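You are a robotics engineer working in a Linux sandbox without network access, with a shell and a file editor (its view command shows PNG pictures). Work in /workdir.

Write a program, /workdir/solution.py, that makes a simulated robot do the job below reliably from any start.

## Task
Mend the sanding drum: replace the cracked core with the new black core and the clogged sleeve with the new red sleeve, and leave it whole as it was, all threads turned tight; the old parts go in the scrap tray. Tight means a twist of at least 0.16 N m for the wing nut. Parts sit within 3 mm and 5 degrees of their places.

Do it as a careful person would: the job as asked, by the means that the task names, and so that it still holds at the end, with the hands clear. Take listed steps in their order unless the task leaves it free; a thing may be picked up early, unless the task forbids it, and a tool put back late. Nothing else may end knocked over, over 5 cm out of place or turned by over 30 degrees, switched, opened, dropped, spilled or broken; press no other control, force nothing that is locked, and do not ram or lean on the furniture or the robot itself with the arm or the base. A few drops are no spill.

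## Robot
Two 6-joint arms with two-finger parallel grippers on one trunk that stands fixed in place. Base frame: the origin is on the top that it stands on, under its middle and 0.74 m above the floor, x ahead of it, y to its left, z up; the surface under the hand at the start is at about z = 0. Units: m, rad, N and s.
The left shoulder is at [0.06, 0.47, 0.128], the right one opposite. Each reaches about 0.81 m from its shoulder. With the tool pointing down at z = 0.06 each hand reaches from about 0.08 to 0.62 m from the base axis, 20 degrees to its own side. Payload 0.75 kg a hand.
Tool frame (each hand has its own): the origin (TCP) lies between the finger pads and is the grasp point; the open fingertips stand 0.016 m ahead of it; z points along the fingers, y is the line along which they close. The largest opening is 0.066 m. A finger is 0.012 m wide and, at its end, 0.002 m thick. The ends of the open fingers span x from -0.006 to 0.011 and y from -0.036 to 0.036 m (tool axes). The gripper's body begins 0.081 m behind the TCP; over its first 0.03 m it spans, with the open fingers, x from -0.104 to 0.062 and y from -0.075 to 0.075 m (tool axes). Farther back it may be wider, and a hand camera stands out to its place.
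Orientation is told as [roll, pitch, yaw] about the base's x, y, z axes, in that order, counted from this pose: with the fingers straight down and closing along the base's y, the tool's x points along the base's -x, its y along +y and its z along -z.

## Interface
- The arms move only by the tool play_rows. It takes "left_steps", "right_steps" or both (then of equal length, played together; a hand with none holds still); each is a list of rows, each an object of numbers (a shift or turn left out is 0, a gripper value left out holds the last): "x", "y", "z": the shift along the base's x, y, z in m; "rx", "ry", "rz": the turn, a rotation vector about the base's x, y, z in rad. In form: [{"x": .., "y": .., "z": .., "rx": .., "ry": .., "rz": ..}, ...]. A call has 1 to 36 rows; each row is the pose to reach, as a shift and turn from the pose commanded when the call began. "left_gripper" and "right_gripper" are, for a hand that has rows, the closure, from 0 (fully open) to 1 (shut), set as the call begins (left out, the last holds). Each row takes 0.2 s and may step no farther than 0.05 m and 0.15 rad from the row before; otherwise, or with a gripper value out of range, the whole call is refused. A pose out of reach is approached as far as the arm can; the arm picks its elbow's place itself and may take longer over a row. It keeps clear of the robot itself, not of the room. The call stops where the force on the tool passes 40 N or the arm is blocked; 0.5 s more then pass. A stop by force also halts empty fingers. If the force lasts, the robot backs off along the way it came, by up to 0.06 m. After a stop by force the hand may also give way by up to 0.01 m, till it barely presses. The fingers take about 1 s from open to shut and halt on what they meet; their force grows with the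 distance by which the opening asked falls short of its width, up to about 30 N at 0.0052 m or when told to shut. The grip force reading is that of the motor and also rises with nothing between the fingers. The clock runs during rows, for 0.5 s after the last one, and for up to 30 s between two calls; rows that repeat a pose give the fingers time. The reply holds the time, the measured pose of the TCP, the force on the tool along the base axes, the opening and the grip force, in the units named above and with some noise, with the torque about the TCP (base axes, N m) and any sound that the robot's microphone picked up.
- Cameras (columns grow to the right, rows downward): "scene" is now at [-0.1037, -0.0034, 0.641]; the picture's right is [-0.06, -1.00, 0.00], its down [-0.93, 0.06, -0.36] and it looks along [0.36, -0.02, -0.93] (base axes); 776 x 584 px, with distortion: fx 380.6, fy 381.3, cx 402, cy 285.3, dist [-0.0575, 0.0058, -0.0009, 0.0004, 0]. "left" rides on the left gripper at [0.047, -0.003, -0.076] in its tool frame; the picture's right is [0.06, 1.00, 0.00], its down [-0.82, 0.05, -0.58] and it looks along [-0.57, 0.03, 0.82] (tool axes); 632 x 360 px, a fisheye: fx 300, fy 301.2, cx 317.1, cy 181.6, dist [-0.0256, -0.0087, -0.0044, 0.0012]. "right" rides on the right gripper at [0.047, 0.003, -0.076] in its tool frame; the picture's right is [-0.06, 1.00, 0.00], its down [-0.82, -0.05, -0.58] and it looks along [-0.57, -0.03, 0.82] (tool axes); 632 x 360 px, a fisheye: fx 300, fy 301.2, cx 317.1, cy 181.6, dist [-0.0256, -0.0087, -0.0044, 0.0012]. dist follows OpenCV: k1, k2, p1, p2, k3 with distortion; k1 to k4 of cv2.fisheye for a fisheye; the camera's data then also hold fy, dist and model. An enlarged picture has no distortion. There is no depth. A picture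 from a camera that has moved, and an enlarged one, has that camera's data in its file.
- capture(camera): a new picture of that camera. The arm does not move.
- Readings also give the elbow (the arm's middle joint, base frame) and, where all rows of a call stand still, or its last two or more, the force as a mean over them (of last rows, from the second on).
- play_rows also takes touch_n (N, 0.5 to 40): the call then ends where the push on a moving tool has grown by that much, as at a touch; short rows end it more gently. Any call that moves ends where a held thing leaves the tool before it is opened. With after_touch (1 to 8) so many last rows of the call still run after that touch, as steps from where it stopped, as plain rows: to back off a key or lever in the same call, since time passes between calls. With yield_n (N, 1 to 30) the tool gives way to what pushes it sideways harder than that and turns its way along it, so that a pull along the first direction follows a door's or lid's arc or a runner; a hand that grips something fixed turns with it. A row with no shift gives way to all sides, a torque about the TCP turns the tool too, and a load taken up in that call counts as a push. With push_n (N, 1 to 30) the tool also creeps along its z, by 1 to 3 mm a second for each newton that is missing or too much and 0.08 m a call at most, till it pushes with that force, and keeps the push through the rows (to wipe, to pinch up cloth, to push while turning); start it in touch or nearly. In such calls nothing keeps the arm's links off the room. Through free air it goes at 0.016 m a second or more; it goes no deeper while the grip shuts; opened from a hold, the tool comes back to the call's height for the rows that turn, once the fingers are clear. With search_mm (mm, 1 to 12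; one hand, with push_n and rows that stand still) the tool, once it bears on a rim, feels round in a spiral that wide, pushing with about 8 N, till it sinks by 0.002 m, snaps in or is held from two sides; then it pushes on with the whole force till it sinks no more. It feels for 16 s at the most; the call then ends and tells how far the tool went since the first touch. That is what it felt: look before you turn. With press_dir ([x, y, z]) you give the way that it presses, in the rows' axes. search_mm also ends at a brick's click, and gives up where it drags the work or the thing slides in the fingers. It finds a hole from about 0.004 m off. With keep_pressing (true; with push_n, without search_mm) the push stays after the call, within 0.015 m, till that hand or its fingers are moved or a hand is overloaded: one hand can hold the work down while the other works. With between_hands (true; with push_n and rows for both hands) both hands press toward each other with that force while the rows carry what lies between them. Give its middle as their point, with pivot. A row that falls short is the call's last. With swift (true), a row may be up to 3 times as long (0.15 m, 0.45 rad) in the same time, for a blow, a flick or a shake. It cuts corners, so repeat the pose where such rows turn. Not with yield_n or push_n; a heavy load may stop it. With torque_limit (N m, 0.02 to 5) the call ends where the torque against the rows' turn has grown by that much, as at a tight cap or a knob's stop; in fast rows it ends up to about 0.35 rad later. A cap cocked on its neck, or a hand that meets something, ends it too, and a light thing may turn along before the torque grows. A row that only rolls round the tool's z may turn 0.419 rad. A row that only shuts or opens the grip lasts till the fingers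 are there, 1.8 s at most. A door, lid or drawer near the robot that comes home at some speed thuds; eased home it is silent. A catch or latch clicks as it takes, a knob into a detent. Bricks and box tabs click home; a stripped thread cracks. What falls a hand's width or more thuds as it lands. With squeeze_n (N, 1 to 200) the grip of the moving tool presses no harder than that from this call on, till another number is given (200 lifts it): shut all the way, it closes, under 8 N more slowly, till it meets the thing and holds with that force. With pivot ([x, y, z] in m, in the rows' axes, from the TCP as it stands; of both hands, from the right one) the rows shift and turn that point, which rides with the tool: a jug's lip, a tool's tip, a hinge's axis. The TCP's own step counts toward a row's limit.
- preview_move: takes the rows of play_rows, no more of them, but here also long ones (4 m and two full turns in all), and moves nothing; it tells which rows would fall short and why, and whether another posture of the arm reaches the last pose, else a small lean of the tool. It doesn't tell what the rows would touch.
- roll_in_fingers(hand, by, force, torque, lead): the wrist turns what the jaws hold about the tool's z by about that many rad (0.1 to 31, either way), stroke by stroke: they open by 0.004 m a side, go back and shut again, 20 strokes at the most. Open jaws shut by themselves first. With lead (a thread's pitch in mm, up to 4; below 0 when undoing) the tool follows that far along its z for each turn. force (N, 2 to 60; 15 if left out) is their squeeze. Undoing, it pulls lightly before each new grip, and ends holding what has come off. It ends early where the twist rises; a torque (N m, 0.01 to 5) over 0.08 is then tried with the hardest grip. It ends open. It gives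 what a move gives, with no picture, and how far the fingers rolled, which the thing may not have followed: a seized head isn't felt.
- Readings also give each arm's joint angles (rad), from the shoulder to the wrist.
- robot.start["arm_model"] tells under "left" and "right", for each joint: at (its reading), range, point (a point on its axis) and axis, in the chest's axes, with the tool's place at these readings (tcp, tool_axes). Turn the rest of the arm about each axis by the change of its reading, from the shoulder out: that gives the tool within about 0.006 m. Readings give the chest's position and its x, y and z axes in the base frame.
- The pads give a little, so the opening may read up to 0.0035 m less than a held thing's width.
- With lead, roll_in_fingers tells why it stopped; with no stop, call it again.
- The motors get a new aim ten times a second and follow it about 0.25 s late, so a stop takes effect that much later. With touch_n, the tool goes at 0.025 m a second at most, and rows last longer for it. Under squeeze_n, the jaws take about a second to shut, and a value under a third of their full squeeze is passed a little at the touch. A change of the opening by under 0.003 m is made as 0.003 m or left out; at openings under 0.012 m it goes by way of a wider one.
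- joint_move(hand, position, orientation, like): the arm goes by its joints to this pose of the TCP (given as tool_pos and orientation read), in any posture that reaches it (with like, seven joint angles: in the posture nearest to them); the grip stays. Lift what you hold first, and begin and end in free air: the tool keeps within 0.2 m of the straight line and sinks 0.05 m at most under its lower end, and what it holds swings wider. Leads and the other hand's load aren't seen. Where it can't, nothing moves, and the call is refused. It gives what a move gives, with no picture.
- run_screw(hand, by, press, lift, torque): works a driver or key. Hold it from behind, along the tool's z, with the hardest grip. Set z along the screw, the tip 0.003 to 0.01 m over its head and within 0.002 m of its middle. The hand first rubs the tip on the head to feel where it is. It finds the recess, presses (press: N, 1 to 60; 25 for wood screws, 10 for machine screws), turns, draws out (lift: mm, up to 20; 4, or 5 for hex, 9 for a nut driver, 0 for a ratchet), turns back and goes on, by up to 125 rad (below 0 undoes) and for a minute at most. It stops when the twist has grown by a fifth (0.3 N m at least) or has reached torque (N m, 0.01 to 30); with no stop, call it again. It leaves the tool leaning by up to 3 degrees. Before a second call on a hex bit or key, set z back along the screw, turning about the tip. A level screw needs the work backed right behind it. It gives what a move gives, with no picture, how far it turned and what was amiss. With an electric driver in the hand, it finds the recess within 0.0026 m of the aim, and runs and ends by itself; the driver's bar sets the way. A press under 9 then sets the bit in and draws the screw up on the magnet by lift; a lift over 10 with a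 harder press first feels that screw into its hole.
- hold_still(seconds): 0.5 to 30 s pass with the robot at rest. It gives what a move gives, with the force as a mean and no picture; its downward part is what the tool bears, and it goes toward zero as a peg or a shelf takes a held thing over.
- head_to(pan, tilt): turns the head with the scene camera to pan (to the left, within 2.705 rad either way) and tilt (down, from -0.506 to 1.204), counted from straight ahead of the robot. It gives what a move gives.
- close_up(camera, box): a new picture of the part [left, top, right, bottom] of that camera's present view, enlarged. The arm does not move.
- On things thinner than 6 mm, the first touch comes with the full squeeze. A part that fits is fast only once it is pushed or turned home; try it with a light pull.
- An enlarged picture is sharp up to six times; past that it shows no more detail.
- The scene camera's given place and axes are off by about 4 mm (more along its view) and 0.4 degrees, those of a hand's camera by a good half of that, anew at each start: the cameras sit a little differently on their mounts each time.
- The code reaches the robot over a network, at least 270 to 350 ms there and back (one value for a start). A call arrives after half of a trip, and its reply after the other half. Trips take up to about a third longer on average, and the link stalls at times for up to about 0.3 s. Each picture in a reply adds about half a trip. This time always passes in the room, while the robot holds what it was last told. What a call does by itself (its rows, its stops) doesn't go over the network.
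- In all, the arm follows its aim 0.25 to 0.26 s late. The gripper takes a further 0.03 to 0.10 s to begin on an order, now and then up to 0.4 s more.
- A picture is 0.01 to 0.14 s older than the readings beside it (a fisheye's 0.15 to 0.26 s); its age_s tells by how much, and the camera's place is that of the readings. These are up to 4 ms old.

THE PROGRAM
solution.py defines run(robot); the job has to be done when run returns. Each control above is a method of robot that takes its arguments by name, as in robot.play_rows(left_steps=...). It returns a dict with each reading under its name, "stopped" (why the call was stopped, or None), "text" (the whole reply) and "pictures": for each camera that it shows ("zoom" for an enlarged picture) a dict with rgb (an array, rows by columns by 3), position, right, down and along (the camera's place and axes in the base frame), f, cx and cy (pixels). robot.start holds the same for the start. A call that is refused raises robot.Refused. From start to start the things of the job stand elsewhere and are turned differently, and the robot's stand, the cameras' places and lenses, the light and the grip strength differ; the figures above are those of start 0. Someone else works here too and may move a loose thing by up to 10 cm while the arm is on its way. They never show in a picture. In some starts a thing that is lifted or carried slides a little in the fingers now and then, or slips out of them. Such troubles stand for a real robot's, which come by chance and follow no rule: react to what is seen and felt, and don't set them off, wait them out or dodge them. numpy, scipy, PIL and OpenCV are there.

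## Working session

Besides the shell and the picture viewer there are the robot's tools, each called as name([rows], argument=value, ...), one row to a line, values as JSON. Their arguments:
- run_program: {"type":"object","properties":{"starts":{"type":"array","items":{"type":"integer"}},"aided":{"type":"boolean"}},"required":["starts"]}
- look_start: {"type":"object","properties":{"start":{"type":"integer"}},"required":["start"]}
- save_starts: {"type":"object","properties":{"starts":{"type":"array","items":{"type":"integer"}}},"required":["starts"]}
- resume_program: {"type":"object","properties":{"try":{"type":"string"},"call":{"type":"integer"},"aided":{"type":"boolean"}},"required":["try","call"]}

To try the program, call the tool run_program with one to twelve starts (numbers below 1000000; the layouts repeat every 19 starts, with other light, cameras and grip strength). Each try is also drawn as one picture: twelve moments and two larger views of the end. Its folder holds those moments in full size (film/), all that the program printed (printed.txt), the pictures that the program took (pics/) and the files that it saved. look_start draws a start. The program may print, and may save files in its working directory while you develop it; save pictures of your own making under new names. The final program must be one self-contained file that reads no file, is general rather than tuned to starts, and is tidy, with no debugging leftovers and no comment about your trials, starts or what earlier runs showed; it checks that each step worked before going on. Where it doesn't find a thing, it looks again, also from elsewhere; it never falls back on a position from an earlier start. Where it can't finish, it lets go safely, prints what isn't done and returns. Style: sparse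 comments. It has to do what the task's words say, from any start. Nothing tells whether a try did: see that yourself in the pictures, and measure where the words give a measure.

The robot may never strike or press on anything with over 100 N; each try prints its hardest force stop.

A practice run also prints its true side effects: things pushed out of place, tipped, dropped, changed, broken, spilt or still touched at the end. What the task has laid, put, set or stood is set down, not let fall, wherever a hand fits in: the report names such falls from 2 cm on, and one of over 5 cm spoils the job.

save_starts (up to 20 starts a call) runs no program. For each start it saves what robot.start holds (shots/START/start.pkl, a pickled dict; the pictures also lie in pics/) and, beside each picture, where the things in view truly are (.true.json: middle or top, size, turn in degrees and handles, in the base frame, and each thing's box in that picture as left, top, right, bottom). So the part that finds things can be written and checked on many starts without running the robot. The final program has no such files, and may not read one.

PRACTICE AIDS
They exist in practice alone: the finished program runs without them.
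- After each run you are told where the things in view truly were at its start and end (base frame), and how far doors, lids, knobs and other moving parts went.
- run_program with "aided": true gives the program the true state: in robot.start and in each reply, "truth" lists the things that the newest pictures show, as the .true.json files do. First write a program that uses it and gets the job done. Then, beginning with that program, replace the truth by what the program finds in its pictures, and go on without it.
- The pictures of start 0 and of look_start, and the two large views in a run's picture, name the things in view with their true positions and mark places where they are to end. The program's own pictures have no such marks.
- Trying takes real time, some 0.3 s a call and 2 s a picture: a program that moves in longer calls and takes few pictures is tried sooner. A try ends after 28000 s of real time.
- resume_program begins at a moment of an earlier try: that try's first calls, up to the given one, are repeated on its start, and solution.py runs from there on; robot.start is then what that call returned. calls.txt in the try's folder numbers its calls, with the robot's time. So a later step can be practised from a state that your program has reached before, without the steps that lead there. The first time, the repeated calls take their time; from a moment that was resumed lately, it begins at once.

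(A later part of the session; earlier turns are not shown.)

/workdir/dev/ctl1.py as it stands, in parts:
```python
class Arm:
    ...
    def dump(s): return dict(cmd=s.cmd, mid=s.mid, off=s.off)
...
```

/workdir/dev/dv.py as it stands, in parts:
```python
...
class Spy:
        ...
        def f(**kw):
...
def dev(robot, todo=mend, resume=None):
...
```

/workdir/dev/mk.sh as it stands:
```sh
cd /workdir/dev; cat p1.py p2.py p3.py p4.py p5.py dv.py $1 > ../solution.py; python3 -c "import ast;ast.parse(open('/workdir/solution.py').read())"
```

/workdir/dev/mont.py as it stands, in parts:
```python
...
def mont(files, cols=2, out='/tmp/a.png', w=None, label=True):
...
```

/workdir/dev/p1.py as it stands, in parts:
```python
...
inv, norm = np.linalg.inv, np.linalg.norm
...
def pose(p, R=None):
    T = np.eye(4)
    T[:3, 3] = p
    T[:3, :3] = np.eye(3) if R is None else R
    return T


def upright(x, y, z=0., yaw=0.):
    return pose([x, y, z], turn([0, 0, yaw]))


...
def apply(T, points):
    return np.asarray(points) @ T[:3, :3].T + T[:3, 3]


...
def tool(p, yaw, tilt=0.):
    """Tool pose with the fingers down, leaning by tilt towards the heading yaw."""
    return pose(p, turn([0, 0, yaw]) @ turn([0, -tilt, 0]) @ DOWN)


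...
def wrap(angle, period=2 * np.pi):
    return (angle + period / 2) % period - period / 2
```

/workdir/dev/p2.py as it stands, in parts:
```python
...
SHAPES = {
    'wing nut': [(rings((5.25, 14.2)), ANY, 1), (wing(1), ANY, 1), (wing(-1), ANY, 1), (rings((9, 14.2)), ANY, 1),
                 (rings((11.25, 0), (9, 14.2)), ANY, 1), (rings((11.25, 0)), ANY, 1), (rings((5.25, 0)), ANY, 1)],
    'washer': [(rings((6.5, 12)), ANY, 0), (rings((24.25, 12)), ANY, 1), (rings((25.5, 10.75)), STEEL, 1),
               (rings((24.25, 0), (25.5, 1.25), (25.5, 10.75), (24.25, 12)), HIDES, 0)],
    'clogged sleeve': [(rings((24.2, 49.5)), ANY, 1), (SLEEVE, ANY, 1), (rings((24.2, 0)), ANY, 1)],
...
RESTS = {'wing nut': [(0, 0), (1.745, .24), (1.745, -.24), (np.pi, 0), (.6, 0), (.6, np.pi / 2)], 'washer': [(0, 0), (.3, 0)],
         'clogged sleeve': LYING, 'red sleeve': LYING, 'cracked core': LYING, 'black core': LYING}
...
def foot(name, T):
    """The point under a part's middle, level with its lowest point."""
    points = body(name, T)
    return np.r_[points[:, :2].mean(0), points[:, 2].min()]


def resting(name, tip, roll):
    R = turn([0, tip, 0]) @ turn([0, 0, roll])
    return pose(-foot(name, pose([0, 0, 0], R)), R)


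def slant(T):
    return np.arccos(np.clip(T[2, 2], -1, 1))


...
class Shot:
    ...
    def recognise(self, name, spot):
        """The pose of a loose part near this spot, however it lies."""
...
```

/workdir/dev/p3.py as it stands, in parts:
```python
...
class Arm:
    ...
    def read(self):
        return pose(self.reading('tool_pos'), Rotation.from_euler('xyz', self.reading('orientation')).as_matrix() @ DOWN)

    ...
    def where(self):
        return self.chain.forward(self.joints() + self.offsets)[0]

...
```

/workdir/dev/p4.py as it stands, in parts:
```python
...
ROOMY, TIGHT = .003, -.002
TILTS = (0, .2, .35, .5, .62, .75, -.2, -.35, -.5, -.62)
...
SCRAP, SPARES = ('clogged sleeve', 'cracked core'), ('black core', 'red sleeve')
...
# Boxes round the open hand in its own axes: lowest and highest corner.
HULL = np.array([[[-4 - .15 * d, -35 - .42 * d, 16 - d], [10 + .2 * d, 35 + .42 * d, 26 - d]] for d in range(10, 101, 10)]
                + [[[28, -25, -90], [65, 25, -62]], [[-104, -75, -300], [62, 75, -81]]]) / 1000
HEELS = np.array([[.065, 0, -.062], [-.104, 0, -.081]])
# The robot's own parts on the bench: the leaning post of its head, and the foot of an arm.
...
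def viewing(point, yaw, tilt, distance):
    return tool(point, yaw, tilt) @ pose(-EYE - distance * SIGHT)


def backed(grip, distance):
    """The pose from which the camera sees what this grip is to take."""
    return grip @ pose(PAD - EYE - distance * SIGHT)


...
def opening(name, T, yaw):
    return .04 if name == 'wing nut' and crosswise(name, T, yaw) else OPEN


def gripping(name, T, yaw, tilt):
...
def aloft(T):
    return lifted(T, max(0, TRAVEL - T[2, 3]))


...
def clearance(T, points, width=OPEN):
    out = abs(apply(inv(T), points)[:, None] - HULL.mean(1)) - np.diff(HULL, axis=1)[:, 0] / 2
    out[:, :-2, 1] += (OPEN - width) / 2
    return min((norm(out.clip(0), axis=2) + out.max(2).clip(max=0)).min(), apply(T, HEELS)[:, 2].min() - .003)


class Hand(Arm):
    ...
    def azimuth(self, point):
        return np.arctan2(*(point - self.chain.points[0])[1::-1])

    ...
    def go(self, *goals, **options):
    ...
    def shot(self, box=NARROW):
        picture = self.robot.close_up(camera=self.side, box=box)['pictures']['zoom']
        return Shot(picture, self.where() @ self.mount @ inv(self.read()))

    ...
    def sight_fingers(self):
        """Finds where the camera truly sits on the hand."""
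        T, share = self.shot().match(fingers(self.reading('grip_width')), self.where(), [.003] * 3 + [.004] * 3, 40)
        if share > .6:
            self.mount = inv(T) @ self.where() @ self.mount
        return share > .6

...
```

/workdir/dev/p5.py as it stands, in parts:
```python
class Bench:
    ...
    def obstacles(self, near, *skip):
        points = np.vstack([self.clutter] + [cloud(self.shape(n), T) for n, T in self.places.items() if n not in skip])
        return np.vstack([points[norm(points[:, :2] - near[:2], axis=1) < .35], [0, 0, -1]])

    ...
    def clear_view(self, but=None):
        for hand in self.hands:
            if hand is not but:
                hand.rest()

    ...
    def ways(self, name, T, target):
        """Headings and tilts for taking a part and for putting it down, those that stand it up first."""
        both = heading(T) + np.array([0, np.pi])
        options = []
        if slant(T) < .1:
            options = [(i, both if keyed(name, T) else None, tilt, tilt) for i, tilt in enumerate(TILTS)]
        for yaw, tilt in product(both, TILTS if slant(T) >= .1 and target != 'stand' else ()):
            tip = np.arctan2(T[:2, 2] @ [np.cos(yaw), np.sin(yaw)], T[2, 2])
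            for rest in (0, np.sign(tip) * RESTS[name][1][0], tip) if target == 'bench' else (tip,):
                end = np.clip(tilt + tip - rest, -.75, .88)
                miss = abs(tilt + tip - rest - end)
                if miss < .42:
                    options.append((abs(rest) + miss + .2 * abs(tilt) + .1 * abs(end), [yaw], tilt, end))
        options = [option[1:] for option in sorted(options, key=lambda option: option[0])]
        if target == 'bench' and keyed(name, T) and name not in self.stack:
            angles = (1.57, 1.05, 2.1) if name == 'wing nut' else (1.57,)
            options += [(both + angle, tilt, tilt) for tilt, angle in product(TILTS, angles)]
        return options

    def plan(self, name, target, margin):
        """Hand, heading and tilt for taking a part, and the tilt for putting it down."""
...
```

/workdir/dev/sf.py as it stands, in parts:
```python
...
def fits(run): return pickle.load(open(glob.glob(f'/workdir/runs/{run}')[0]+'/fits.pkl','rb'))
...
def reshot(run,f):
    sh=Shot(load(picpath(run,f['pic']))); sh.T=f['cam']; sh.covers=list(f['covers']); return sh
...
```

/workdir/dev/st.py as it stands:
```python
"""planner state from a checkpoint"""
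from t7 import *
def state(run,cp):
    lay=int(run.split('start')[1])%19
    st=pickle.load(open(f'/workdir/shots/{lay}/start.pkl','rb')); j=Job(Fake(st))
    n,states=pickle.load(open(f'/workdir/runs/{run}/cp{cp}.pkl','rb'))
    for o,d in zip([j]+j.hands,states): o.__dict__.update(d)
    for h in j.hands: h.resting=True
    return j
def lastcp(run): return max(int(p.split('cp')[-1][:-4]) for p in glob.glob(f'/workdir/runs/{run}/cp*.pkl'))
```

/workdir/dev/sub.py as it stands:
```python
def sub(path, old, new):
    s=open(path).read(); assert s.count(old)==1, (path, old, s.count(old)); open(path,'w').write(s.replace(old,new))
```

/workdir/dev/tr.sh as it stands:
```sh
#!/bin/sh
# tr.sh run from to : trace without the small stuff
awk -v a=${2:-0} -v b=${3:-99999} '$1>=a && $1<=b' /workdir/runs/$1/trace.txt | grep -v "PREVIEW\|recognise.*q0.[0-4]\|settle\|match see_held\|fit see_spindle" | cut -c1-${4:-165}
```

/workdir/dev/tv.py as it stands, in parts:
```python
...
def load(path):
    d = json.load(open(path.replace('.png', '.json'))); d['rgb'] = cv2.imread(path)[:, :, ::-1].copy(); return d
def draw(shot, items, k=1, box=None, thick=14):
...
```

```bash
cd /workdir/dev; ls ../runs/043_start2/pics; cat sf.py; cat ../runs/043_start2/calls.txt; cat ../runs/043_start2/pics/*zoom.json | head -50
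```

```text
000_left.json
000_left.png
000_right.json
000_right.png
000_scene.json
000_scene.png
008_scene.json
008_scene.png
009_zoom.json
009_zoom.png
011_scene.json
011_scene.png
012_zoom.json
012_zoom.png
"""show fits: sf.py cols width run:pic[,pic] ..."""
from tv import *
def fits(run): return pickle.load(open(glob.glob(f'/workdir/runs/{run}')[0]+'/fits.pkl','rb'))
import functools
@functools.lru_cache(None)
def picmap(run):
    L=pickle.load(open(f'/workdir/runs/{run}/log.pkl','rb')); ids=[x[0] for x in L if x[1] in ('capture','close_up')]
    f=[p for p in sorted(glob.glob(f'/workdir/runs/{run}/pics/*.png'),key=lambda p:int(p.split('/')[-1].split('_')[0])) if '/000_' not in p]
    return dict(zip(ids[::-1],f[::-1]))
def picpath(run,pic): return picmap(run)[pic]
def reshot(run,f):
    sh=Shot(load(picpath(run,f['pic']))); sh.T=f['cam']; sh.covers=list(f['covers']); return sh
def picture(run,pic,F=None):
    F=[f for f in (F or fits(run)) if f['pic']==pic]; im=None
    best={}
    for f in F:
        k=(f['who'],len(f['shape']),len(f['shape'][0][0]))
        if k not in best or f['q']>best[k]['q']: best[k]=f
    if not F: im=cv2.imread(picpath(run,pic))
    for f in best.values():
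        sh=reshot(run,f)
        if im is not None: 
            base=im; a=draw(sh,[(f['shape'],f['T'])],thick=22); b=draw(sh,[]); m=(a!=b).any(2); base[m]=a[m]
        else: im=draw(sh,[(f['shape'],f['T'])],thick=22)
    cv2.putText(im,'%s %d '%(run,pic)+' '.join('%.2f'%f['q'] for f in best.values()),(5,22),0,.7,(255,0,0),2)
    return im
if __name__=='__main__':
    ims=[]
    for a in sys.argv[3:]:
        run,pics=a.split(':'); F=fits(run)
        for p in (sorted({f['pic'] for f in F}) if pics=='all' else map(int,pics.split(','))): ims.append(picture(run,p,F))
    mont(ims,int(sys.argv[1]),w=int(sys.argv[2]))
1 1.0 s joint_move
2 4.3 s play_rows
3 8.7 s play_rows
4 10.2 s head_to
5 13.1 s play_rows
6 13.5 s capture
7 14.1 s close_up
8 18.1 s play_rows
9 18.5 s capture
10 19.1 s close_up
11 21.4 s play_rows
{"position": [-0.0746, 0.0263, 0.686], "right": [0.295, -0.9555, 0.0], "down": [-0.5405, -0.1669, -0.8247], "along": [0.788, 0.2433, -0.5656], "f": 824.8, "cx": 528.1, "cy": 269.7, "age_s": 0.02}{"position": [-0.0746, 0.0263, 0.686], "right": [0.295, -0.9555, 0.0], "down": [-0.5405, -0.1669, -0.8247], "along": [0.788, 0.2433, -0.5656], "f": 824.8, "cx": 530.5, "cy": 274.7, "age_s": 0.026}
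```

```bash
cd /workdir/dev; python3 -c "
import cv2,numpy as np
ims=[cv2.imread('../runs/043_start2/pics/%s_zoom.png'%n) for n in ('009','012')]
print(ims[0].shape)
im=np.hstack(ims); im=((im/255.)**.5*255).astype(np.uint8); cv2.imwrite('/tmp/a.png',im)"
```

```text
(584, 776, 3)
```

View /tmp/a.png

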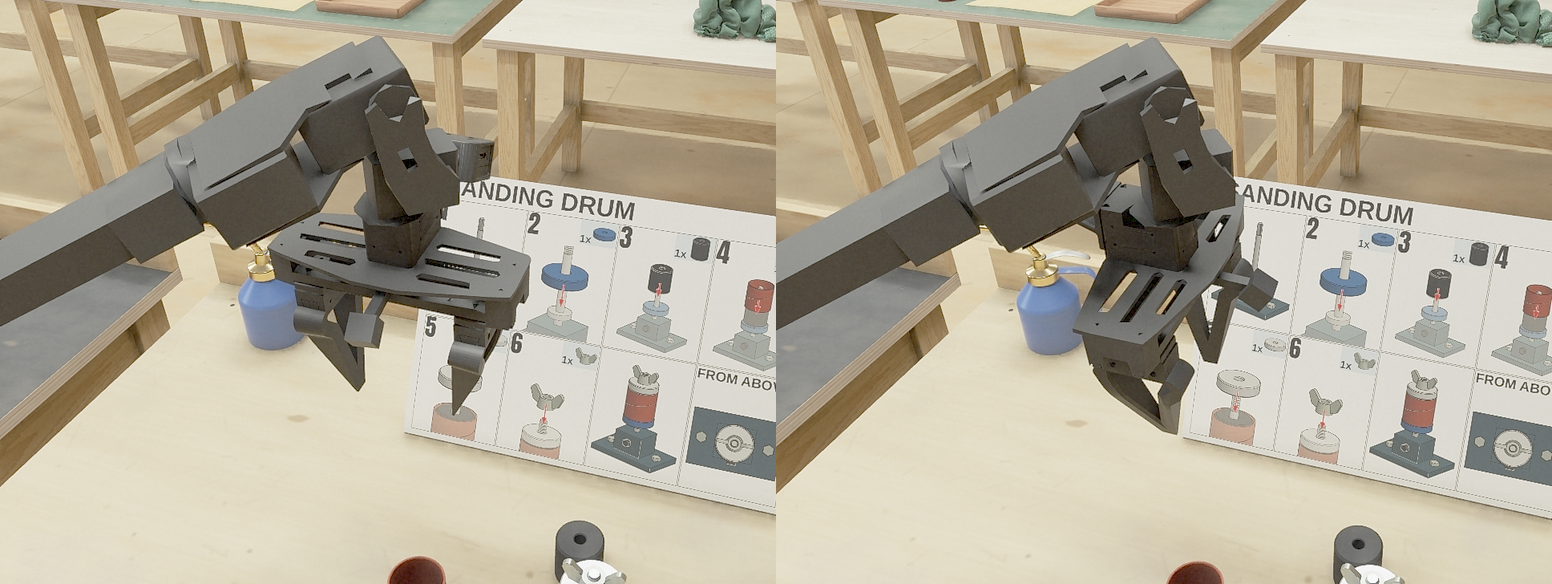

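```bash
cd /workdir/dev; cat > e18.py <<'E'
def todo(job, b):
    job.clear_view()
    L, R = job.hands
    out = []
    R.sight_fingers()
    p = np.array([.25, .2, .36])
    R.go(tool([.25, -.25, .36], .8, .4), viewing(p, np.pi / 2, np.pi / 2 - .347, .36))
    for yaw, tilt in ((0, 0), (-np.pi / 2, 0), (-np.pi / 2, np.pi / 2)):
        L.go(tool(p, yaw, tilt) @ pose([0, 0, .09]))
        s = R.shot([167, 0, 467, 225])
        out.append((s.image.astype(np.uint8), s.K, s.T, L.where()))
        pickle.dump(out, open('hand.pkl', 'wb'))
def run(robot):
    dev(robot, todo)
E
sh mk.sh e18.py
```

```text
(no output)
```

run_program(starts=[2], aided=true)

```text
start 2: the program ran to its end; ended at 27 s after 12 calls; force stops 0; side effects: none; picture: runs/044_start2/film.png
truly, at the start (base frame, m): guide wheel middle [0.3, 0.09, 0.068], turned -90.0 degrees; black core middle [0.406, 0.124, 0.025], turned -120.0 degrees; red sleeve middle [0.32, 0.251, 0.025], turned -37.0 degrees; clamp washer middle [0.3, 0.09, 0.13], turned -90.0 degrees; wing nut middle [0.3, 0.09, 0.149], turned -90.0 degrees; clogged sleeve middle [0.3, 0.09, 0.099], turned -90.0 degrees; scrap tray top [0.368, -0.099, 0.004], turned -62.0 degrees; scrap tray middle [0.368, -0.099, 0.018], turned -62.0 degrees; leaflet middle [0.622, 0.151, 0.133], turned -89.0 degrees
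truly, at the end (base frame, m): guide wheel middle [0.3, 0.09, 0.068], turned -90.0 degrees; black core middle [0.406, 0.124, 0.025], turned -120.0 degrees; red sleeve middle [0.32, 0.251, 0.025], turned -37.0 degrees; clamp washer middle [0.3, 0.09, 0.13], turned -90.0 degrees; wing nut middle [0.3, 0.09, 0.149], turned -90.0 degrees; clogged sleeve middle [0.3, 0.09, 0.099], turned -90.0 degrees; scrap tray top [0.368, -0.099, 0.004], turned -62.0 degrees; scrap tray middle [0.368, -0.099, 0.018], turned -62.0 degrees
```

```bash
cd /workdir/dev; cat > t28.py <<'E'
exec(open('p1.py').read()); import pickle
out=pickle.load(open('../runs/044_start2/hand.pkl','rb')); ims=[]
for (im,K,C,T),(a,b,c,off) in zip(out,((0,2,1,0),(1,2,0,0),(0,1,2,-.09))):
    # rectify on to a plane of the tool frame
    u=np.arange(-150,110,.5) if a==0 else np.arange(-130,130,.5); v=np.arange(-230,40,.5) if b==2 else np.arange(-135,135,.5)
    P=np.zeros((len(v),len(u),3)); P[...,a]=u[None]/1000; P[...,b]=v[:,None]/1000; P[...,c]=off
    l=apply(inv(C)@T,P); s=(l[...,:2]/l[...,2:]*K.diagonal()[:2]+K[:2,2]).astype(np.float32)
    r=cv2.remap(im,s,None,cv2.INTER_LINEAR); r=((r/255.)**.55*255).astype(np.uint8)
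    for i,x in enumerate(u):
        if x%20==0: r[::4,i]=(255,0,0); cv2.putText(r,'%d'%x,(i-12,10),0,.33,(0,0,255))
    for i,x in enumerate(v):
        if x%20==0: r[i,::4]=(255,0,0); cv2.putText(r,'%d'%x,(0,i),0,.33,(0,0,255))
    ims.append(r[...,::-1]); print(apply(inv(T),C[:3,3]))
cv2.imwrite('/tmp/a.png',np.hstack(ims))
E
python3 t28.py
```

```text
[ 0.00187174 -0.36173277 -0.09979939]
[-0.36321253 -0.00364406 -0.0957807 ]
[-6.65987951e-03  9.09071523e-05  2.72712151e-01]
```

View /tmp/a.png

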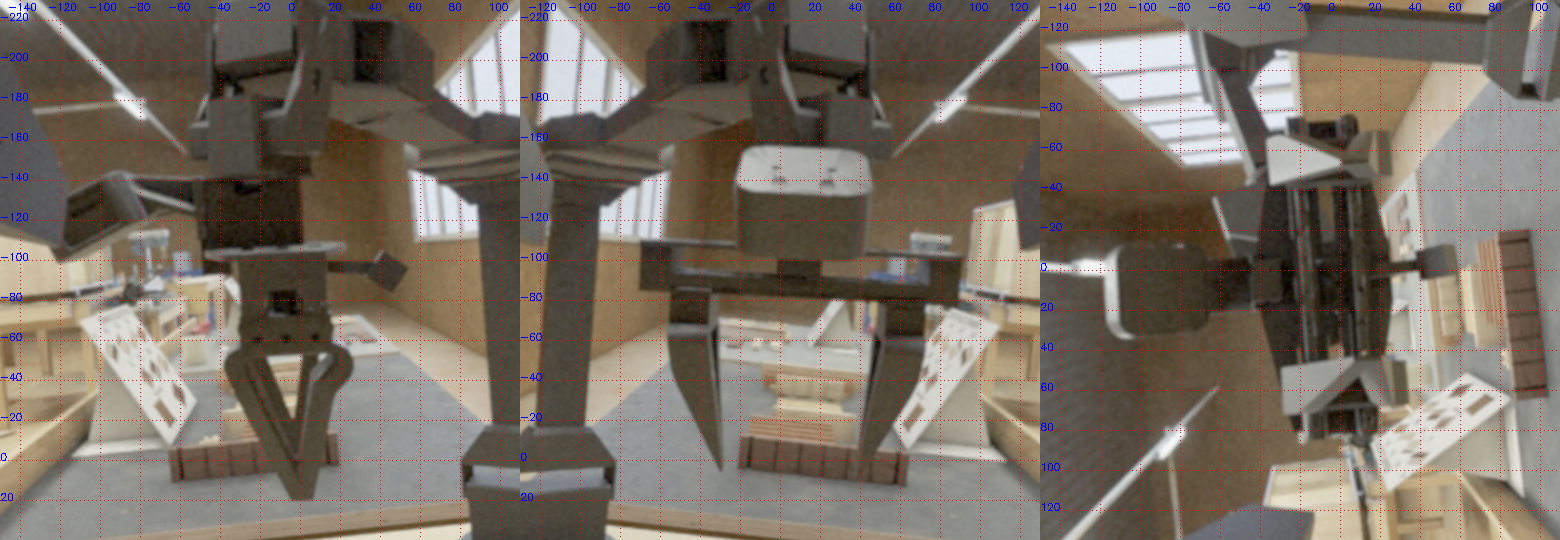

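```bash
cd /workdir/dev; cp p4.py old/p4_042.py; cp p5.py old/p5_042.py; cat t7.py; python3 - <<'E'
from sub import sub
sub('p4.py', '''HULL = np.array([[[-4 - .15 * d, -35 - .42 * d, 16 - d], [10 + .2 * d, 35 + .42 * d, 26 - d]] for d in range(10, 101, 10)]
                + [[[28, -25, -90], [65, 25, -62]], [[-104, -75, -300], [62, 75, -81]]]) / 1000
HEELS = np.array([[.065, 0, -.062], [-.104, 0, -.081]])''', '''FINGERS = [[[max(-3 - .33 * d, -25), -35 - .42 * d, 16 - d], [min(9 + .33 * d, 31), 35 + .42 * d, 26 - d]] for d in range(10, 101, 10)]
HULL = np.array(FINGERS + [[[-37, -80, -140], [39, 80, -78]], [[28, -18, -105], [66, 18, -67]],
                           [[-108, -29, -150], [0, 29, -83]], [[-75, -75, -300], [62, 75, -140]]]) / 1000
HEELS = np.array([[.066, 0, -.067], [-.108, 0, -.083]])''')
sub('p4.py', "out[:, :-2, 1] +=", "out[:, :len(FINGERS), 1] +=")
E
cat > t29.py <<'E'
"""feasibility near the stand: t29.py seed n"""
from st import *
rng=np.random.default_rng(int(sys.argv[1])); ok=0; N=int(sys.argv[2])
runs=sorted(glob.glob('/workdir/runs/041_*'))+sorted(glob.glob('/workdir/runs/042_*'))[:7]
for i in range(N):
    run=runs[rng.integers(len(runs))].split('/')[-1]
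    cps=sorted(int(p.split('cp')[-1][:-4]) for p in glob.glob(f'/workdir/runs/{run}/cp*.pkl'))
    name=['wing nut','wing nut','washer','washer','red sleeve'][rng.integers(5)]
    j=state(run,cps[3]); j.stack={'wing nut':['black core','red sleeve','washer'],'washer':['black core','red sleeve'],'red sleeve':['black core']}[name]
    for n in SPARES: j.places.pop(n,None)
    r=.014 if name=='wing nut' else .026
    while 1:
        p=rng.uniform(-.11,.11,2); o=(abs(p)-[.06,.04]).max()
        if r<o<r+.02 or (o<-.005 and (abs(p)-.027).max()>r): break
    S=j.places['stand']; w=S[:3,3]+[p[1],p[0],.008*(o<0)]
    lying=name=='wing nut' and rng.random()<.4
    j.places[name]=upright(*w,rng.uniform(0,6.28))@resting(name,*RESTS[name][int(lying)])
    t0=time.time(); pl=None
    for k,(m,t) in enumerate(product((ROOMY,TIGHT),('stand','bench'))):
        pl=j.plan(name,t,m)
        if pl: break
    ok+=bool(pl); print(run[4:],name[:4],'L' if lying else ' ',(S[:2,3]*100).round(),((w-S[:3,3])*1000).round(),(k,pl[0].side[0],round(pl[2],2)) if pl else 'NONE','%.0fs'%(time.time()-t0),flush=True)
print(ok,N)
E
```

```text
from tv import *
class Fake:
    Refused = KeyError
    def __init__(s,st): s.start=st
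    def capture(s,camera): return s.start
    def head_to(s,**k): pass
    def preview_move(s,**k): return {'text': ''}
def job(s):
    st=pickle.load(open(f'/workdir/shots/{s}/start.pkl','rb')); j=Job(Fake(st))
    for h in j.hands: h.resting=True
    j.survey(); j.nut=upright(0,0,.136,0.3); return j
if __name__=='__main__':
  for s in map(int,sys.argv[1:]):
    t0=time.time(); j=job(s); line=''
    for name,target in (('wing nut', 'bench'), ('washer', 'bench'), ('clogged sleeve', 'tray'), ('cracked core', 'tray'),('black core', 'stand'), ('red sleeve', 'stand'), ('washer', 'stand'), ('wing nut', 'stand')):
        p=j.plan(name,target,ROOMY)
        if not p: line+=' | NO '+name; break
        h,yaw,tilt,end=p
        T=j.places['stand']@j.seated(name) if name in j.stack else j.places[name]
        if name in j.stack: j.stack.remove(name)
        else: del j.places[name]
        held=inv(gripping(name,T,yaw,tilt))@T
        spot,y2=j.plan_drop(h,name,held,target,end); P=putting(name,held,spot,y2,end)
        line+=' | %s t%.2f %.1f %.1f'%(h.side[0],tilt,wrap(yaw-h.azimuth(T[:3,3])),h.twist(P))+(' %s'%(P[:2,3]*100).round().astype(int) if target=='bench' else '')
        if target=='stand': j.stack.append(name)
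        else: j.places[name]=tidied(name,P@held)
    print(s,(j.places['stand'][:2,3]*100).round().astype(int),line,'%.0fs'%(time.time()-t0),flush=True)
```

```bash
cd /workdir/dev; head -12 tv.py; cat > t29o.py <<'E'
s=open('t29.py').read().replace("rng=np.random.default_rng","""import tv
tv.HULL=np.array([[[-4 - .15 * d, -35 - .42 * d, 16 - d], [10 + .2 * d, 35 + .42 * d, 26 - d]] for d in range(10, 101, 10)]+ [[[28, -25, -90], [65, 25, -62]], [[-104, -75, -300], [62, 75, -81]]]) / 1000
rng=np.random.default_rng""")
exec(s)
E
export OMP_NUM_THREADS=1 OPENBLAS_NUM_THREADS=1; (timeout 560 python3 t29o.py 1 40 > /tmp/o.txt &  timeout 560 python3 t29.py 1 40 > /tmp/n.txt; wait); paste /tmp/n.txt <(sed 's/.*\]//' /tmp/o.txt)
```

```text
import json, pickle, glob, sys, time
exec(open('/workdir/dev/p1.py').read()); exec(open('/workdir/dev/p2.py').read()); exec(open('/workdir/dev/p3.py').read()); exec(open('/workdir/dev/p4.py').read()); exec(open('/workdir/dev/p5.py').read())
from mont import mont
from truth import things
np.set_printoptions(precision=4, suppress=True, linewidth=200)
def load(path):
    d = json.load(open(path.replace('.png', '.json'))); d['rgb'] = cv2.imread(path)[:, :, ::-1].copy(); return d
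def draw(shot, items, k=1, box=None, thick=14):
    im = cv2.resize(shot.image[:, :, ::-1].clip(0, 255).astype(np.uint8), None, fx=k, fy=k, interpolation=cv2.INTER_CUBIC)
    for shape, T in items:
        P, N, cue, grp = shot.outline(shape, T)
        if not len(P): continue
start89 wash   [30. -1.] [-78.  99.   0.] (0, 'l', 0.2) 1s	 (0, 'l', 0.2) 1s
start85 wing   [25.  4.] [ 72. -17.   0.] (3, 'l', 0.62) 8s	 NONE 9s
start82 wing L [25. -6.] [ 63. -37.   0.] (3, 'r', 0.2) 11s	 (3, 'r', -0.5) 8s
start94 wing L [30.  9.] [-65. -21.   0.] (1, 'l', 0.62) 5s	 (1, 'l', 0.75) 5s
start82 wing   [25. -6.] [61. 27.  0.] NONE 9s	 NONE 8s
start89 wing L [30. -1.] [20. 78.  0.] (3, 'l', 0.5) 10s	 (3, 'l', 0.5) 10s
start92 wash   [30.  9.] [ 70. -77.   0.] (0, 'r', 0.5) 1s	 (0, 'r', -0.5) 2s
start102 wash   [25.  9.] [ 67. -68.   0.] (0, 'l', 0) 0s	 (0, 'l', 0) 0s
start90 wing L [30.  9.] [-6. 83.  0.] (1, 'l', 0.5) 5s	 (1, 'l', 0.5) 4s
start103 wash   [30. -6.] [74. 48.  0.] NONE 9s	 NONE 8s
start89 wing   [30. -1.] [67. 31.  0.] (3, 'r', 0.62) 7s	 NONE 8s
start81 wash   [25.  4.] [-17.  87.   0.] (0, 'l', 0.35) 1s	 (0, 'l', 0.35) 1s
start104 wing   [25.  4.] [-56.  35.   0.] (3, 'l', -0.2) 9s	 NONE 9s
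start104 red    [25.  4.] [ 72. -96.   0.] (0, 'r', 0.2) 1s	 (0, 'r', 0.2) 1s
start83 wing   [24.  9.] [34. 50.  8.] (3, 'l', 0.5) 8s	 (3, 'l', 0.5) 7s
start87 wash   [25. -6.] [-67.  10.   0.] (2, 'r', 0.5) 8s	 (2, 'r', 0.5) 7s
start82 wing   [25. -6.] [ 58. -53.   0.] (1, 'r', 0.5) 3s	 (1, 'r', 0.62) 3s
start83 wing L [24.  9.] [50. 75.  0.] (1, 'l', 0.5) 6s	 (1, 'l', 0.5) 5s
start91 wing L [20.  9.] [-65. -86.   0.] (3, 'r', 0.2) 12s	 NONE 14s
start101 wing   [25. -6.] [64. 60.  0.] (3, 'r', 0.75) 9s	 NONE 10s
start87 red    [25. -6.] [ -3. -93.   0.] (2, 'r', 0) 8s	 (2, 'r', 0) 6s
start86 wing L [30.  4.] [63.  1.  0.] NONE 15s	 NONE 15s
start103 wash   [30. -6.] [-83.  76.   0.] (0, 'r', 0) 1s	 (0, 'r', 0) 1s
start101 wing   [25. -6.] [-59. -24.   0.] (1, 'r', 0.62) 4s	 (1, 'r', 0.62) 4s
start94 red    [30.  9.] [-47. 104.   0.] (0, 'l', 0) 0s	 (0, 'l', 0) 0s
start104 wash   [25.  4.] [ -12. -104.    0.] (0, 'r', 0.2) 1s	 (0, 'r', 0.35) 1s
start94 wash   [30.  9.] [ -69. -103.    0.] (0, 'l', 0) 1s	 (0, 'l', 0) 1s
start89 wash   [30. -1.] [-80. -49.   0.] (0, 'r', 0) 0s	 (0, 'r', 0) 0s
start89 wing L [30. -1.] [-31. -84.   0.] (1, 'r', 0.75) 0s	 (1, 'r', 0.75) 0s
start81 wing   [25.  4.] [ 53. -89.   0.] (1, 'r', 0.5) 4s	 (1, 'r', 0.5) 4s
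start89 wing L [30. -1.] [-25. -76.   0.] (1, 'r', 0.5) 6s	 (1, 'r', 0.5) 6s
start84 wing L [30. -6.] [-40.  85.   0.] (1, 'l', 0.5) 3s	 (1, 'l', 0.5) 3s
start102 wing L [25.  9.] [-25. -81.   0.] (1, 'r', 0.5) 7s	 (1, 'r', 0.5) 6s
start89 wash   [30. -1.] [-84.  27.   0.] (0, 'r', 0) 0s	 (0, 'l', 0.5) 1s
start93 wash   [30.  9.] [ 29. -90.   0.] (0, 'r', 0.5) 1s	 (0, 'r', 0.5) 1s
start83 wing   [24.  9.] [63. 68.  0.] (0, 'l', 0.5) 1s	 (0, 'l', 0.5) 0s
start90 wash   [30.  9.] [-73. -96.   0.] (0, 'l', 0) 1s	 (0, 'l', 0) 1s
start89 wash   [30. -1.] [ -9. 103.   0.] (0, 'l', 0.2) 1s	 (0, 'l', 0.35) 1s
start91 wing L [20.  9.] [-55.  26.   0.] NONE 14s	 NONE 14s
start89 wash   [30. -1.] [-63. -99.   0.] (0, 'r', 0) 0s	 (0, 'r', 0) 0s
36 40	31 40
```

```bash
cd /workdir/dev; python3 - <<'E'
from sub import sub
sub('p5.py', '''            angles = (1.57, 1.05, 2.1) if name == 'wing nut' else (1.57,)
            options += [(both + angle, tilt, tilt) for tilt, angle in product(TILTS, angles)]
''', '''            angles = np.linspace(.8, 2.34, 9) if name == 'wing nut' else [1.57]
            options += [(np.add.outer(both, angles).ravel(), tilt, tilt) for tilt in TILTS]
''')
sub('p4.py', "return .04 if name", "return .044 if name")
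E
export OMP_NUM_THREADS=1 OPENBLAS_NUM_THREADS=1; (timeout 560 python3 t29.py 2 50 > /tmp/o.txt &  timeout 560 python3 t29.py 1 40 > /tmp/n.txt; wait); grep -h "NONE\|^[0-9]" /tmp/n.txt /tmp/o.txt; grep -c "(3\|(2" /tmp/n.txt /tmp/o.txt
```

```text
start103 wash   [30. -6.] [74. 48.  0.] NONE 12s
start86 wing L [30.  4.] [63.  1.  0.] NONE 13s
start91 wing L [20.  9.] [-55.  26.   0.] NONE 11s
37 40
start86 wash   [30.  4.] [84. 35.  0.] NONE 10s
49 50
/tmp/n.txt:9
/tmp/o.txt:8
```

```bash
cd /workdir/dev; for s in 95 97 100 104; do ./tr.sh 042_start$s | grep "search \[\|see_part\|NONE\|STEP" | tail -8 | grep -v "match\|recogn"; echo; done
```

```text
236 470s   see_part red sleeve [  7 253  25] y-158.0 t0
238 473s   see_part red sleeve [  7 253  25] y-158.0 t0
262 515s STEP carry washer stand
262 515s   plan ('washer', 'stand', 0.003) -> NONE
262 515s   plan ('washer', 'bench', 0.003) -> NONE
262 515s   plan ('washer', 'stand', -0.002) -> NONE
262 515s   plan ('washer', 'bench', -0.002) -> NONE

364 715s   see_part wing nut [247 101  12] y63.0 t0
364 715s   search [251.2 103.4   0. ] r[  0.    0.  -25.6] foot [251 103   0] wing nut [247 101  12] y63.0 t0
364 715s   plan ('wing nut', 'stand', 0.003) -> NONE
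364 715s   plan ('wing nut', 'bench', 0.003) -> NONE
364 715s   plan ('wing nut', 'stand', -0.002) -> NONE
364 715s   plan ('wing nut', 'bench', -0.002) -> NONE

257 494s   see_part washer [102 110   6] y-49.0 t0
259 497s   see_part washer [102 110   6] y-49.0 t0
281 534s STEP carry wing nut stand
281 534s   plan ('wing nut', 'stand', 0.003) -> NONE
281 534s   plan ('wing nut', 'bench', 0.003) -> NONE
281 534s   plan ('wing nut', 'stand', -0.002) -> NONE
281 534s   plan ('wing nut', 'bench', -0.002) -> NONE

304 593s   see_part washer [ 378 -137    6] y-138.0 t180
306 595s   see_part washer [ 378 -137    6] y-138.0 t180
332 640s STEP carry wing nut stand
332 640s   plan ('wing nut', 'stand', 0.003) -> NONE
332 640s   plan ('wing nut', 'bench', 0.003) -> NONE
332 640s   plan ('wing nut', 'stand', -0.002) -> NONE
332 640s   plan ('wing nut', 'bench', -0.002) -> NONE
```

```bash
cd /workdir/dev; cat > t30.py <<'E'
from st import *
for s,name in ((95,'washer'),(97,'wing nut'),(100,'wing nut'),(104,'wing nut')):
    run=f'042_start{s}'; j=state(run,lastcp(run))
    if name not in j.places: j.places[name]=upright(.2512,.1034,0,np.radians(-25.6))
    T=j.places[name]; t0=time.time()
    for k,(m,t) in enumerate(product((ROOMY,TIGHT),('stand','bench'))):
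        pl=j.plan(name,t,m)
        if pl: break
    print(s,((foot(name,T)-j.places['stand'][:3,3])*1000).round(),'slant %.2f'%slant(T),k,pl and (pl[0].side,np.round(pl[1:],2)),'%.0fs'%(time.time()-t0))
    if not pl:
      for yaws,tilt,end in j.ways(name,T,'bench'):
        pts=j.obstacles(T[:3,3],name)
        r=[(round(min(clearance(x,pts,opening(name,T,y)) for x in (g,aloft(g),backed(g,.18)))*1000),h.side[0],round(wrap(y-h.azimuth(T[:3,3])),1)) for y in (yaws if yaws is not None else np.arange(0,6.3,.25)) for g in [gripping(name,T,y,tilt)] for h in j.hands if all(map(h.reaches,(g,aloft(g),backed(g,.18))))]
        if r and max(r)[0]>-12: print('   ',round(tilt,2),round(end,2),sorted(r)[-2:])
E
python3 t30.py
```

```text
95 [ 33. -51.   0.] slant 0.00 3 None 18s
    0 0 [(-5, 'r', np.float64(-2.2)), (-5, 'r', np.float64(-1.9))]
    0.2 0.2 [(-10, 'r', np.float64(1.8)), (-9, 'r', np.float64(0.1))]
    0.35 0.35 [(-5, 'r', np.float64(0.1)), (-4, 'r', np.float64(-0.2))]
    0.5 0.5 [(-4, 'r', np.float64(0.6)), (-3, 'r', np.float64(0.1))]
    0.62 0.62 [(-4, 'r', np.float64(1.1)), (-3, 'r', np.float64(0.1))]
    0.75 0.75 [(-5, 'r', np.float64(0.6)), (-5, 'r', np.float64(0.8))]
    -0.2 -0.2 [(-5, 'r', np.float64(-2.7)), (-4, 'r', np.float64(-1.4))]
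    -0.35 -0.35 [(-3, 'r', np.float64(-2.9)), (-3, 'r', np.float64(-2.7))]
    -0.5 -0.5 [(-4, 'r', np.float64(-2.4)), (-3, 'r', np.float64(-2.9))]
    -0.62 -0.62 [(-4, 'r', np.float64(-2.2)), (-4, 'r', np.float64(2.8))]
97 [-55.  15.   0.] slant 0.00 3 None 9s
    0 0 [(-29, 'l', np.float64(0.6)), (-9, 'l', np.float64(-2.5))]
    0.5 0.5 [(-31, 'l', np.float64(-2.5)), (-5, 'l', np.float64(0.6))]
    0.62 0.62 [(-5, 'l', np.float64(0.6))]
    0.75 0.75 [(-5, 'l', np.float64(0.6))]
    -0.2 -0.2 [(-30, 'l', np.float64(0.6)), (-9, 'l', np.float64(-2.5))]
    -0.35 -0.35 [(-31, 'l', np.float64(0.6)), (-5, 'l', np.float64(-2.5))]
    -0.5 -0.5 [(-5, 'l', np.float64(-2.5))]
    -0.62 -0.62 [(-5, 'l', np.float64(-2.5))]
    0.35 0.35 [(-7, 'l', np.float64(2.0)), (-5, 'l', np.float64(-0.4))]
    0.5 0.5 [(-4, 'l', np.float64(2.0)), (-4, 'r', np.float64(-0.3))]
    0.62 0.62 [(-3, 'l', np.float64(2.0)), (-3, 'r', np.float64(-0.3))]
    0.75 0.75 [(-4, 'r', np.float64(-0.3)), (-4, 'r', np.float64(-0.1))]
    -0.2 -0.2 [(-8, 'l', np.float64(-1.7)), (-4, 'l', np.float64(-1.5))]
    -0.35 -0.35 [(-4, 'l', np.float64(-1.1)), (-2, 'l', np.float64(-1.7))]
    -0.5 -0.5 [(-4, 'l', np.float64(-1.1)), (-4, 'r', np.float64(2.8))]
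    -0.62 -0.62 [(-3, 'l', np.float64(-1.1)), (-3, 'r', np.float64(2.8))]
100 [-55.  23.   0.] slant 0.00 3 None 9s
    0 0 [(-29, 'l', np.float64(0.9)), (-6, 'l', np.float64(-2.3))]
    0.5 0.5 [(-45, 'l', np.float64(-2.3)), (-3, 'l', np.float64(0.9))]
    0.62 0.62 [(-5, 'l', np.float64(0.9))]
    0.75 0.75 [(-6, 'l', np.float64(0.9))]
    -0.2 -0.2 [(-30, 'l', np.float64(0.9)), (-10, 'l', np.float64(-2.3))]
    -0.35 -0.35 [(-31, 'l', np.float64(0.9)), (-3, 'l', np.float64(-2.3))]
    -0.5 -0.5 [(-35, 'l', np.float64(0.9)), (-3, 'l', np.float64(-2.3))]
    -0.62 -0.62 [(-3, 'l', np.float64(-2.3))]
    0.35 0.35 [(-6, 'r', np.float64(-0.5)), (-5, 'l', np.float64(-0.3))]
    0.5 0.5 [(-4, 'l', np.float64(-0.5)), (-4, 'l', np.float64(-0.3))]
    0.62 0.62 [(-4, 'l', np.float64(-0.3)), (-4, 'l', np.float64(-0.1))]
    0.75 0.75 [(-4, 'r', np.float64(-0.1)), (-3, 'l', np.float64(-0.1))]
    -0.2 -0.2 [(-2, 'l', np.float64(-1.5)), (-2, 'r', np.float64(2.3))]
    -0.35 -0.35 [(-11, 'l', np.float64(2.6)), (-5, 'l', np.float64(2.8))]
    -0.5 -0.5 [(-4, 'l', np.float64(2.6)), (-4, 'l', np.float64(2.8))]
    -0.62 -0.62 [(-4, 'l', np.float64(2.8)), (-4, 'l', np.float64(3.0))]
104 [283. -75.   0.] slant 0.53 3 None 13s
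```

```bash
cd /workdir/dev; ./tr.sh 042_start104 70 135 | grep -v "match see_stand\|likeliest" | cut -c1-170
```

```text
72 190s   see_stand l [250.4  39.2   0.4] r[0.  0.  0.6] off [ 17.  -4.   2.   4. -36. -72.] nut z144.6 yaw -4 n4 wing nut [250  40 158] y-5.0 t0
72 190s   loosen wing nut [250  40 158] y-5.0 t0
72 190s STEP carry wing nut bench
74 190s   plan ('wing nut', 'bench', 0.003) -> left yaw -1.65 tilt 0.00 end 0.00
76 195s   see_stand l [251.3  39.4   0.2] r[0.  0.  0.6] off [ 17.  -4.   3.   4. -37. -72.] nut z144.6 yaw -4 n4 wing nut [250  40 158] y-5.0 t0
85 209s DROP wing nut 0 u0.87 [251.4  40.  177.2] r[  0.1   0.1 -93.8]
87 211s MISHAP pick Mishap('the wing nut has left the fingers') ['pick:1215', 'dropping:1482']
87 211s STEP carry wing nut bench
87 211s STEP search wing nut
89 213s     recognise spotted q0.53 [243.3  31.5 132.1] r[ 28.1 -36.6 -99.3] at [251  39 131]
91 217s   see_stand l [250.3  39.    0.2] r[0.  0.  0.6] off [ 17.  -5.   4.   4. -37. -71.] nut z144.6 yaw -4 n3 
98 228s     recognise spotted q0.52 [ 294.8 -154.3    7.5] r[121.7  14.7 -94.1] at [ 291 -174    0]
99 228s     recognise spotted q0.57 [ 485.  -102.4   11.3] r[ 22.6  23.8 -68.9] at [496 -76   0]
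109 253s     recognise spotted q0.54 [405.9 119.6  18.7] r[ 54.   85.6 -69.2] at [395  98   0]
111 253s     recognise spotted q0.59 [442.8  -2.1  21. ] r[ -3.  175.8   4.4] at [454  -2   0]
112 253s     recognise spotted q0.60 [516.7 -23.9  19.8] r[30.2  0.6 19.7] at [518   0   0]
112 253s   search [528.8 -31.7   5.6] r[30.2  0.6 19.7] foot [530 -36   0] wing nut [233  42 155] y-6.0 t58
112 253s   carry wing nut [233  42 155] y-6.0 t58
112 253s STEP carry washer bench
114 253s   plan ('washer', 'bench', 0.003) -> left yaw -1.16 tilt 0.00 end 0.00
116 271s   see_stand l [250.3  39.3   0.1] r[0.  0.  0.6] off [ 17.  -4.   3.   4. -37. -71.] nut z144.6 yaw -4 n3 
124 285s   pick l [250.1  40.4 184.8] r[  0.2   0.2 -66.5] F[-4.9 10.7 -5.4] w0.0498 washer [250  41 191] y-90.0 t0
127 291s   see_held l [111.8 110.4  59.7] r[ 0.1 -0.2 47.2] F[ 0.2 -0.9  1.7] w0.0498 washer [110 111  66] y24.0 t0
132 300s   release l [110.  108.8  -0.3] r[-0.2 -0.  47.2] F[0.1 1.3 8.8] w0.0498 washer [109 110   6] y24.0 t0
```

```bash
cd /workdir/dev; cat > t31.py <<'E'
from sf import *
import tv
run='042_start104'; f=[f for f in fits(run) if f['pic']==89][0]; sh=reshot(run,f); ims=[]
for extra in ([],[(1.1,0),(1.1,np.pi/2)]):
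    tv.RESTS['wing nut']=[(0, 0), (1.745, .24), (1.745, -.24), (np.pi, 0), (.6, 0), (.6, np.pi / 2)]+extra
    t0=time.time(); T,q=sh.recognise('wing nut',f['guess']); print(q,T[:3,3],np.degrees(slant(T)),time.time()-t0); ims.append(draw(sh,[(SHAPES['wing nut'],T)],thick=22))
mont(ims,2,w=500)
E
python3 t31.py
```

```text
0.5333333333333333 [0.2433 0.0315 0.1321] 40.31175966819657 2.0121467113494873
0.9216867469879518 [0.244  0.04   0.1491] 58.65963430552909 1.8961429595947266
```

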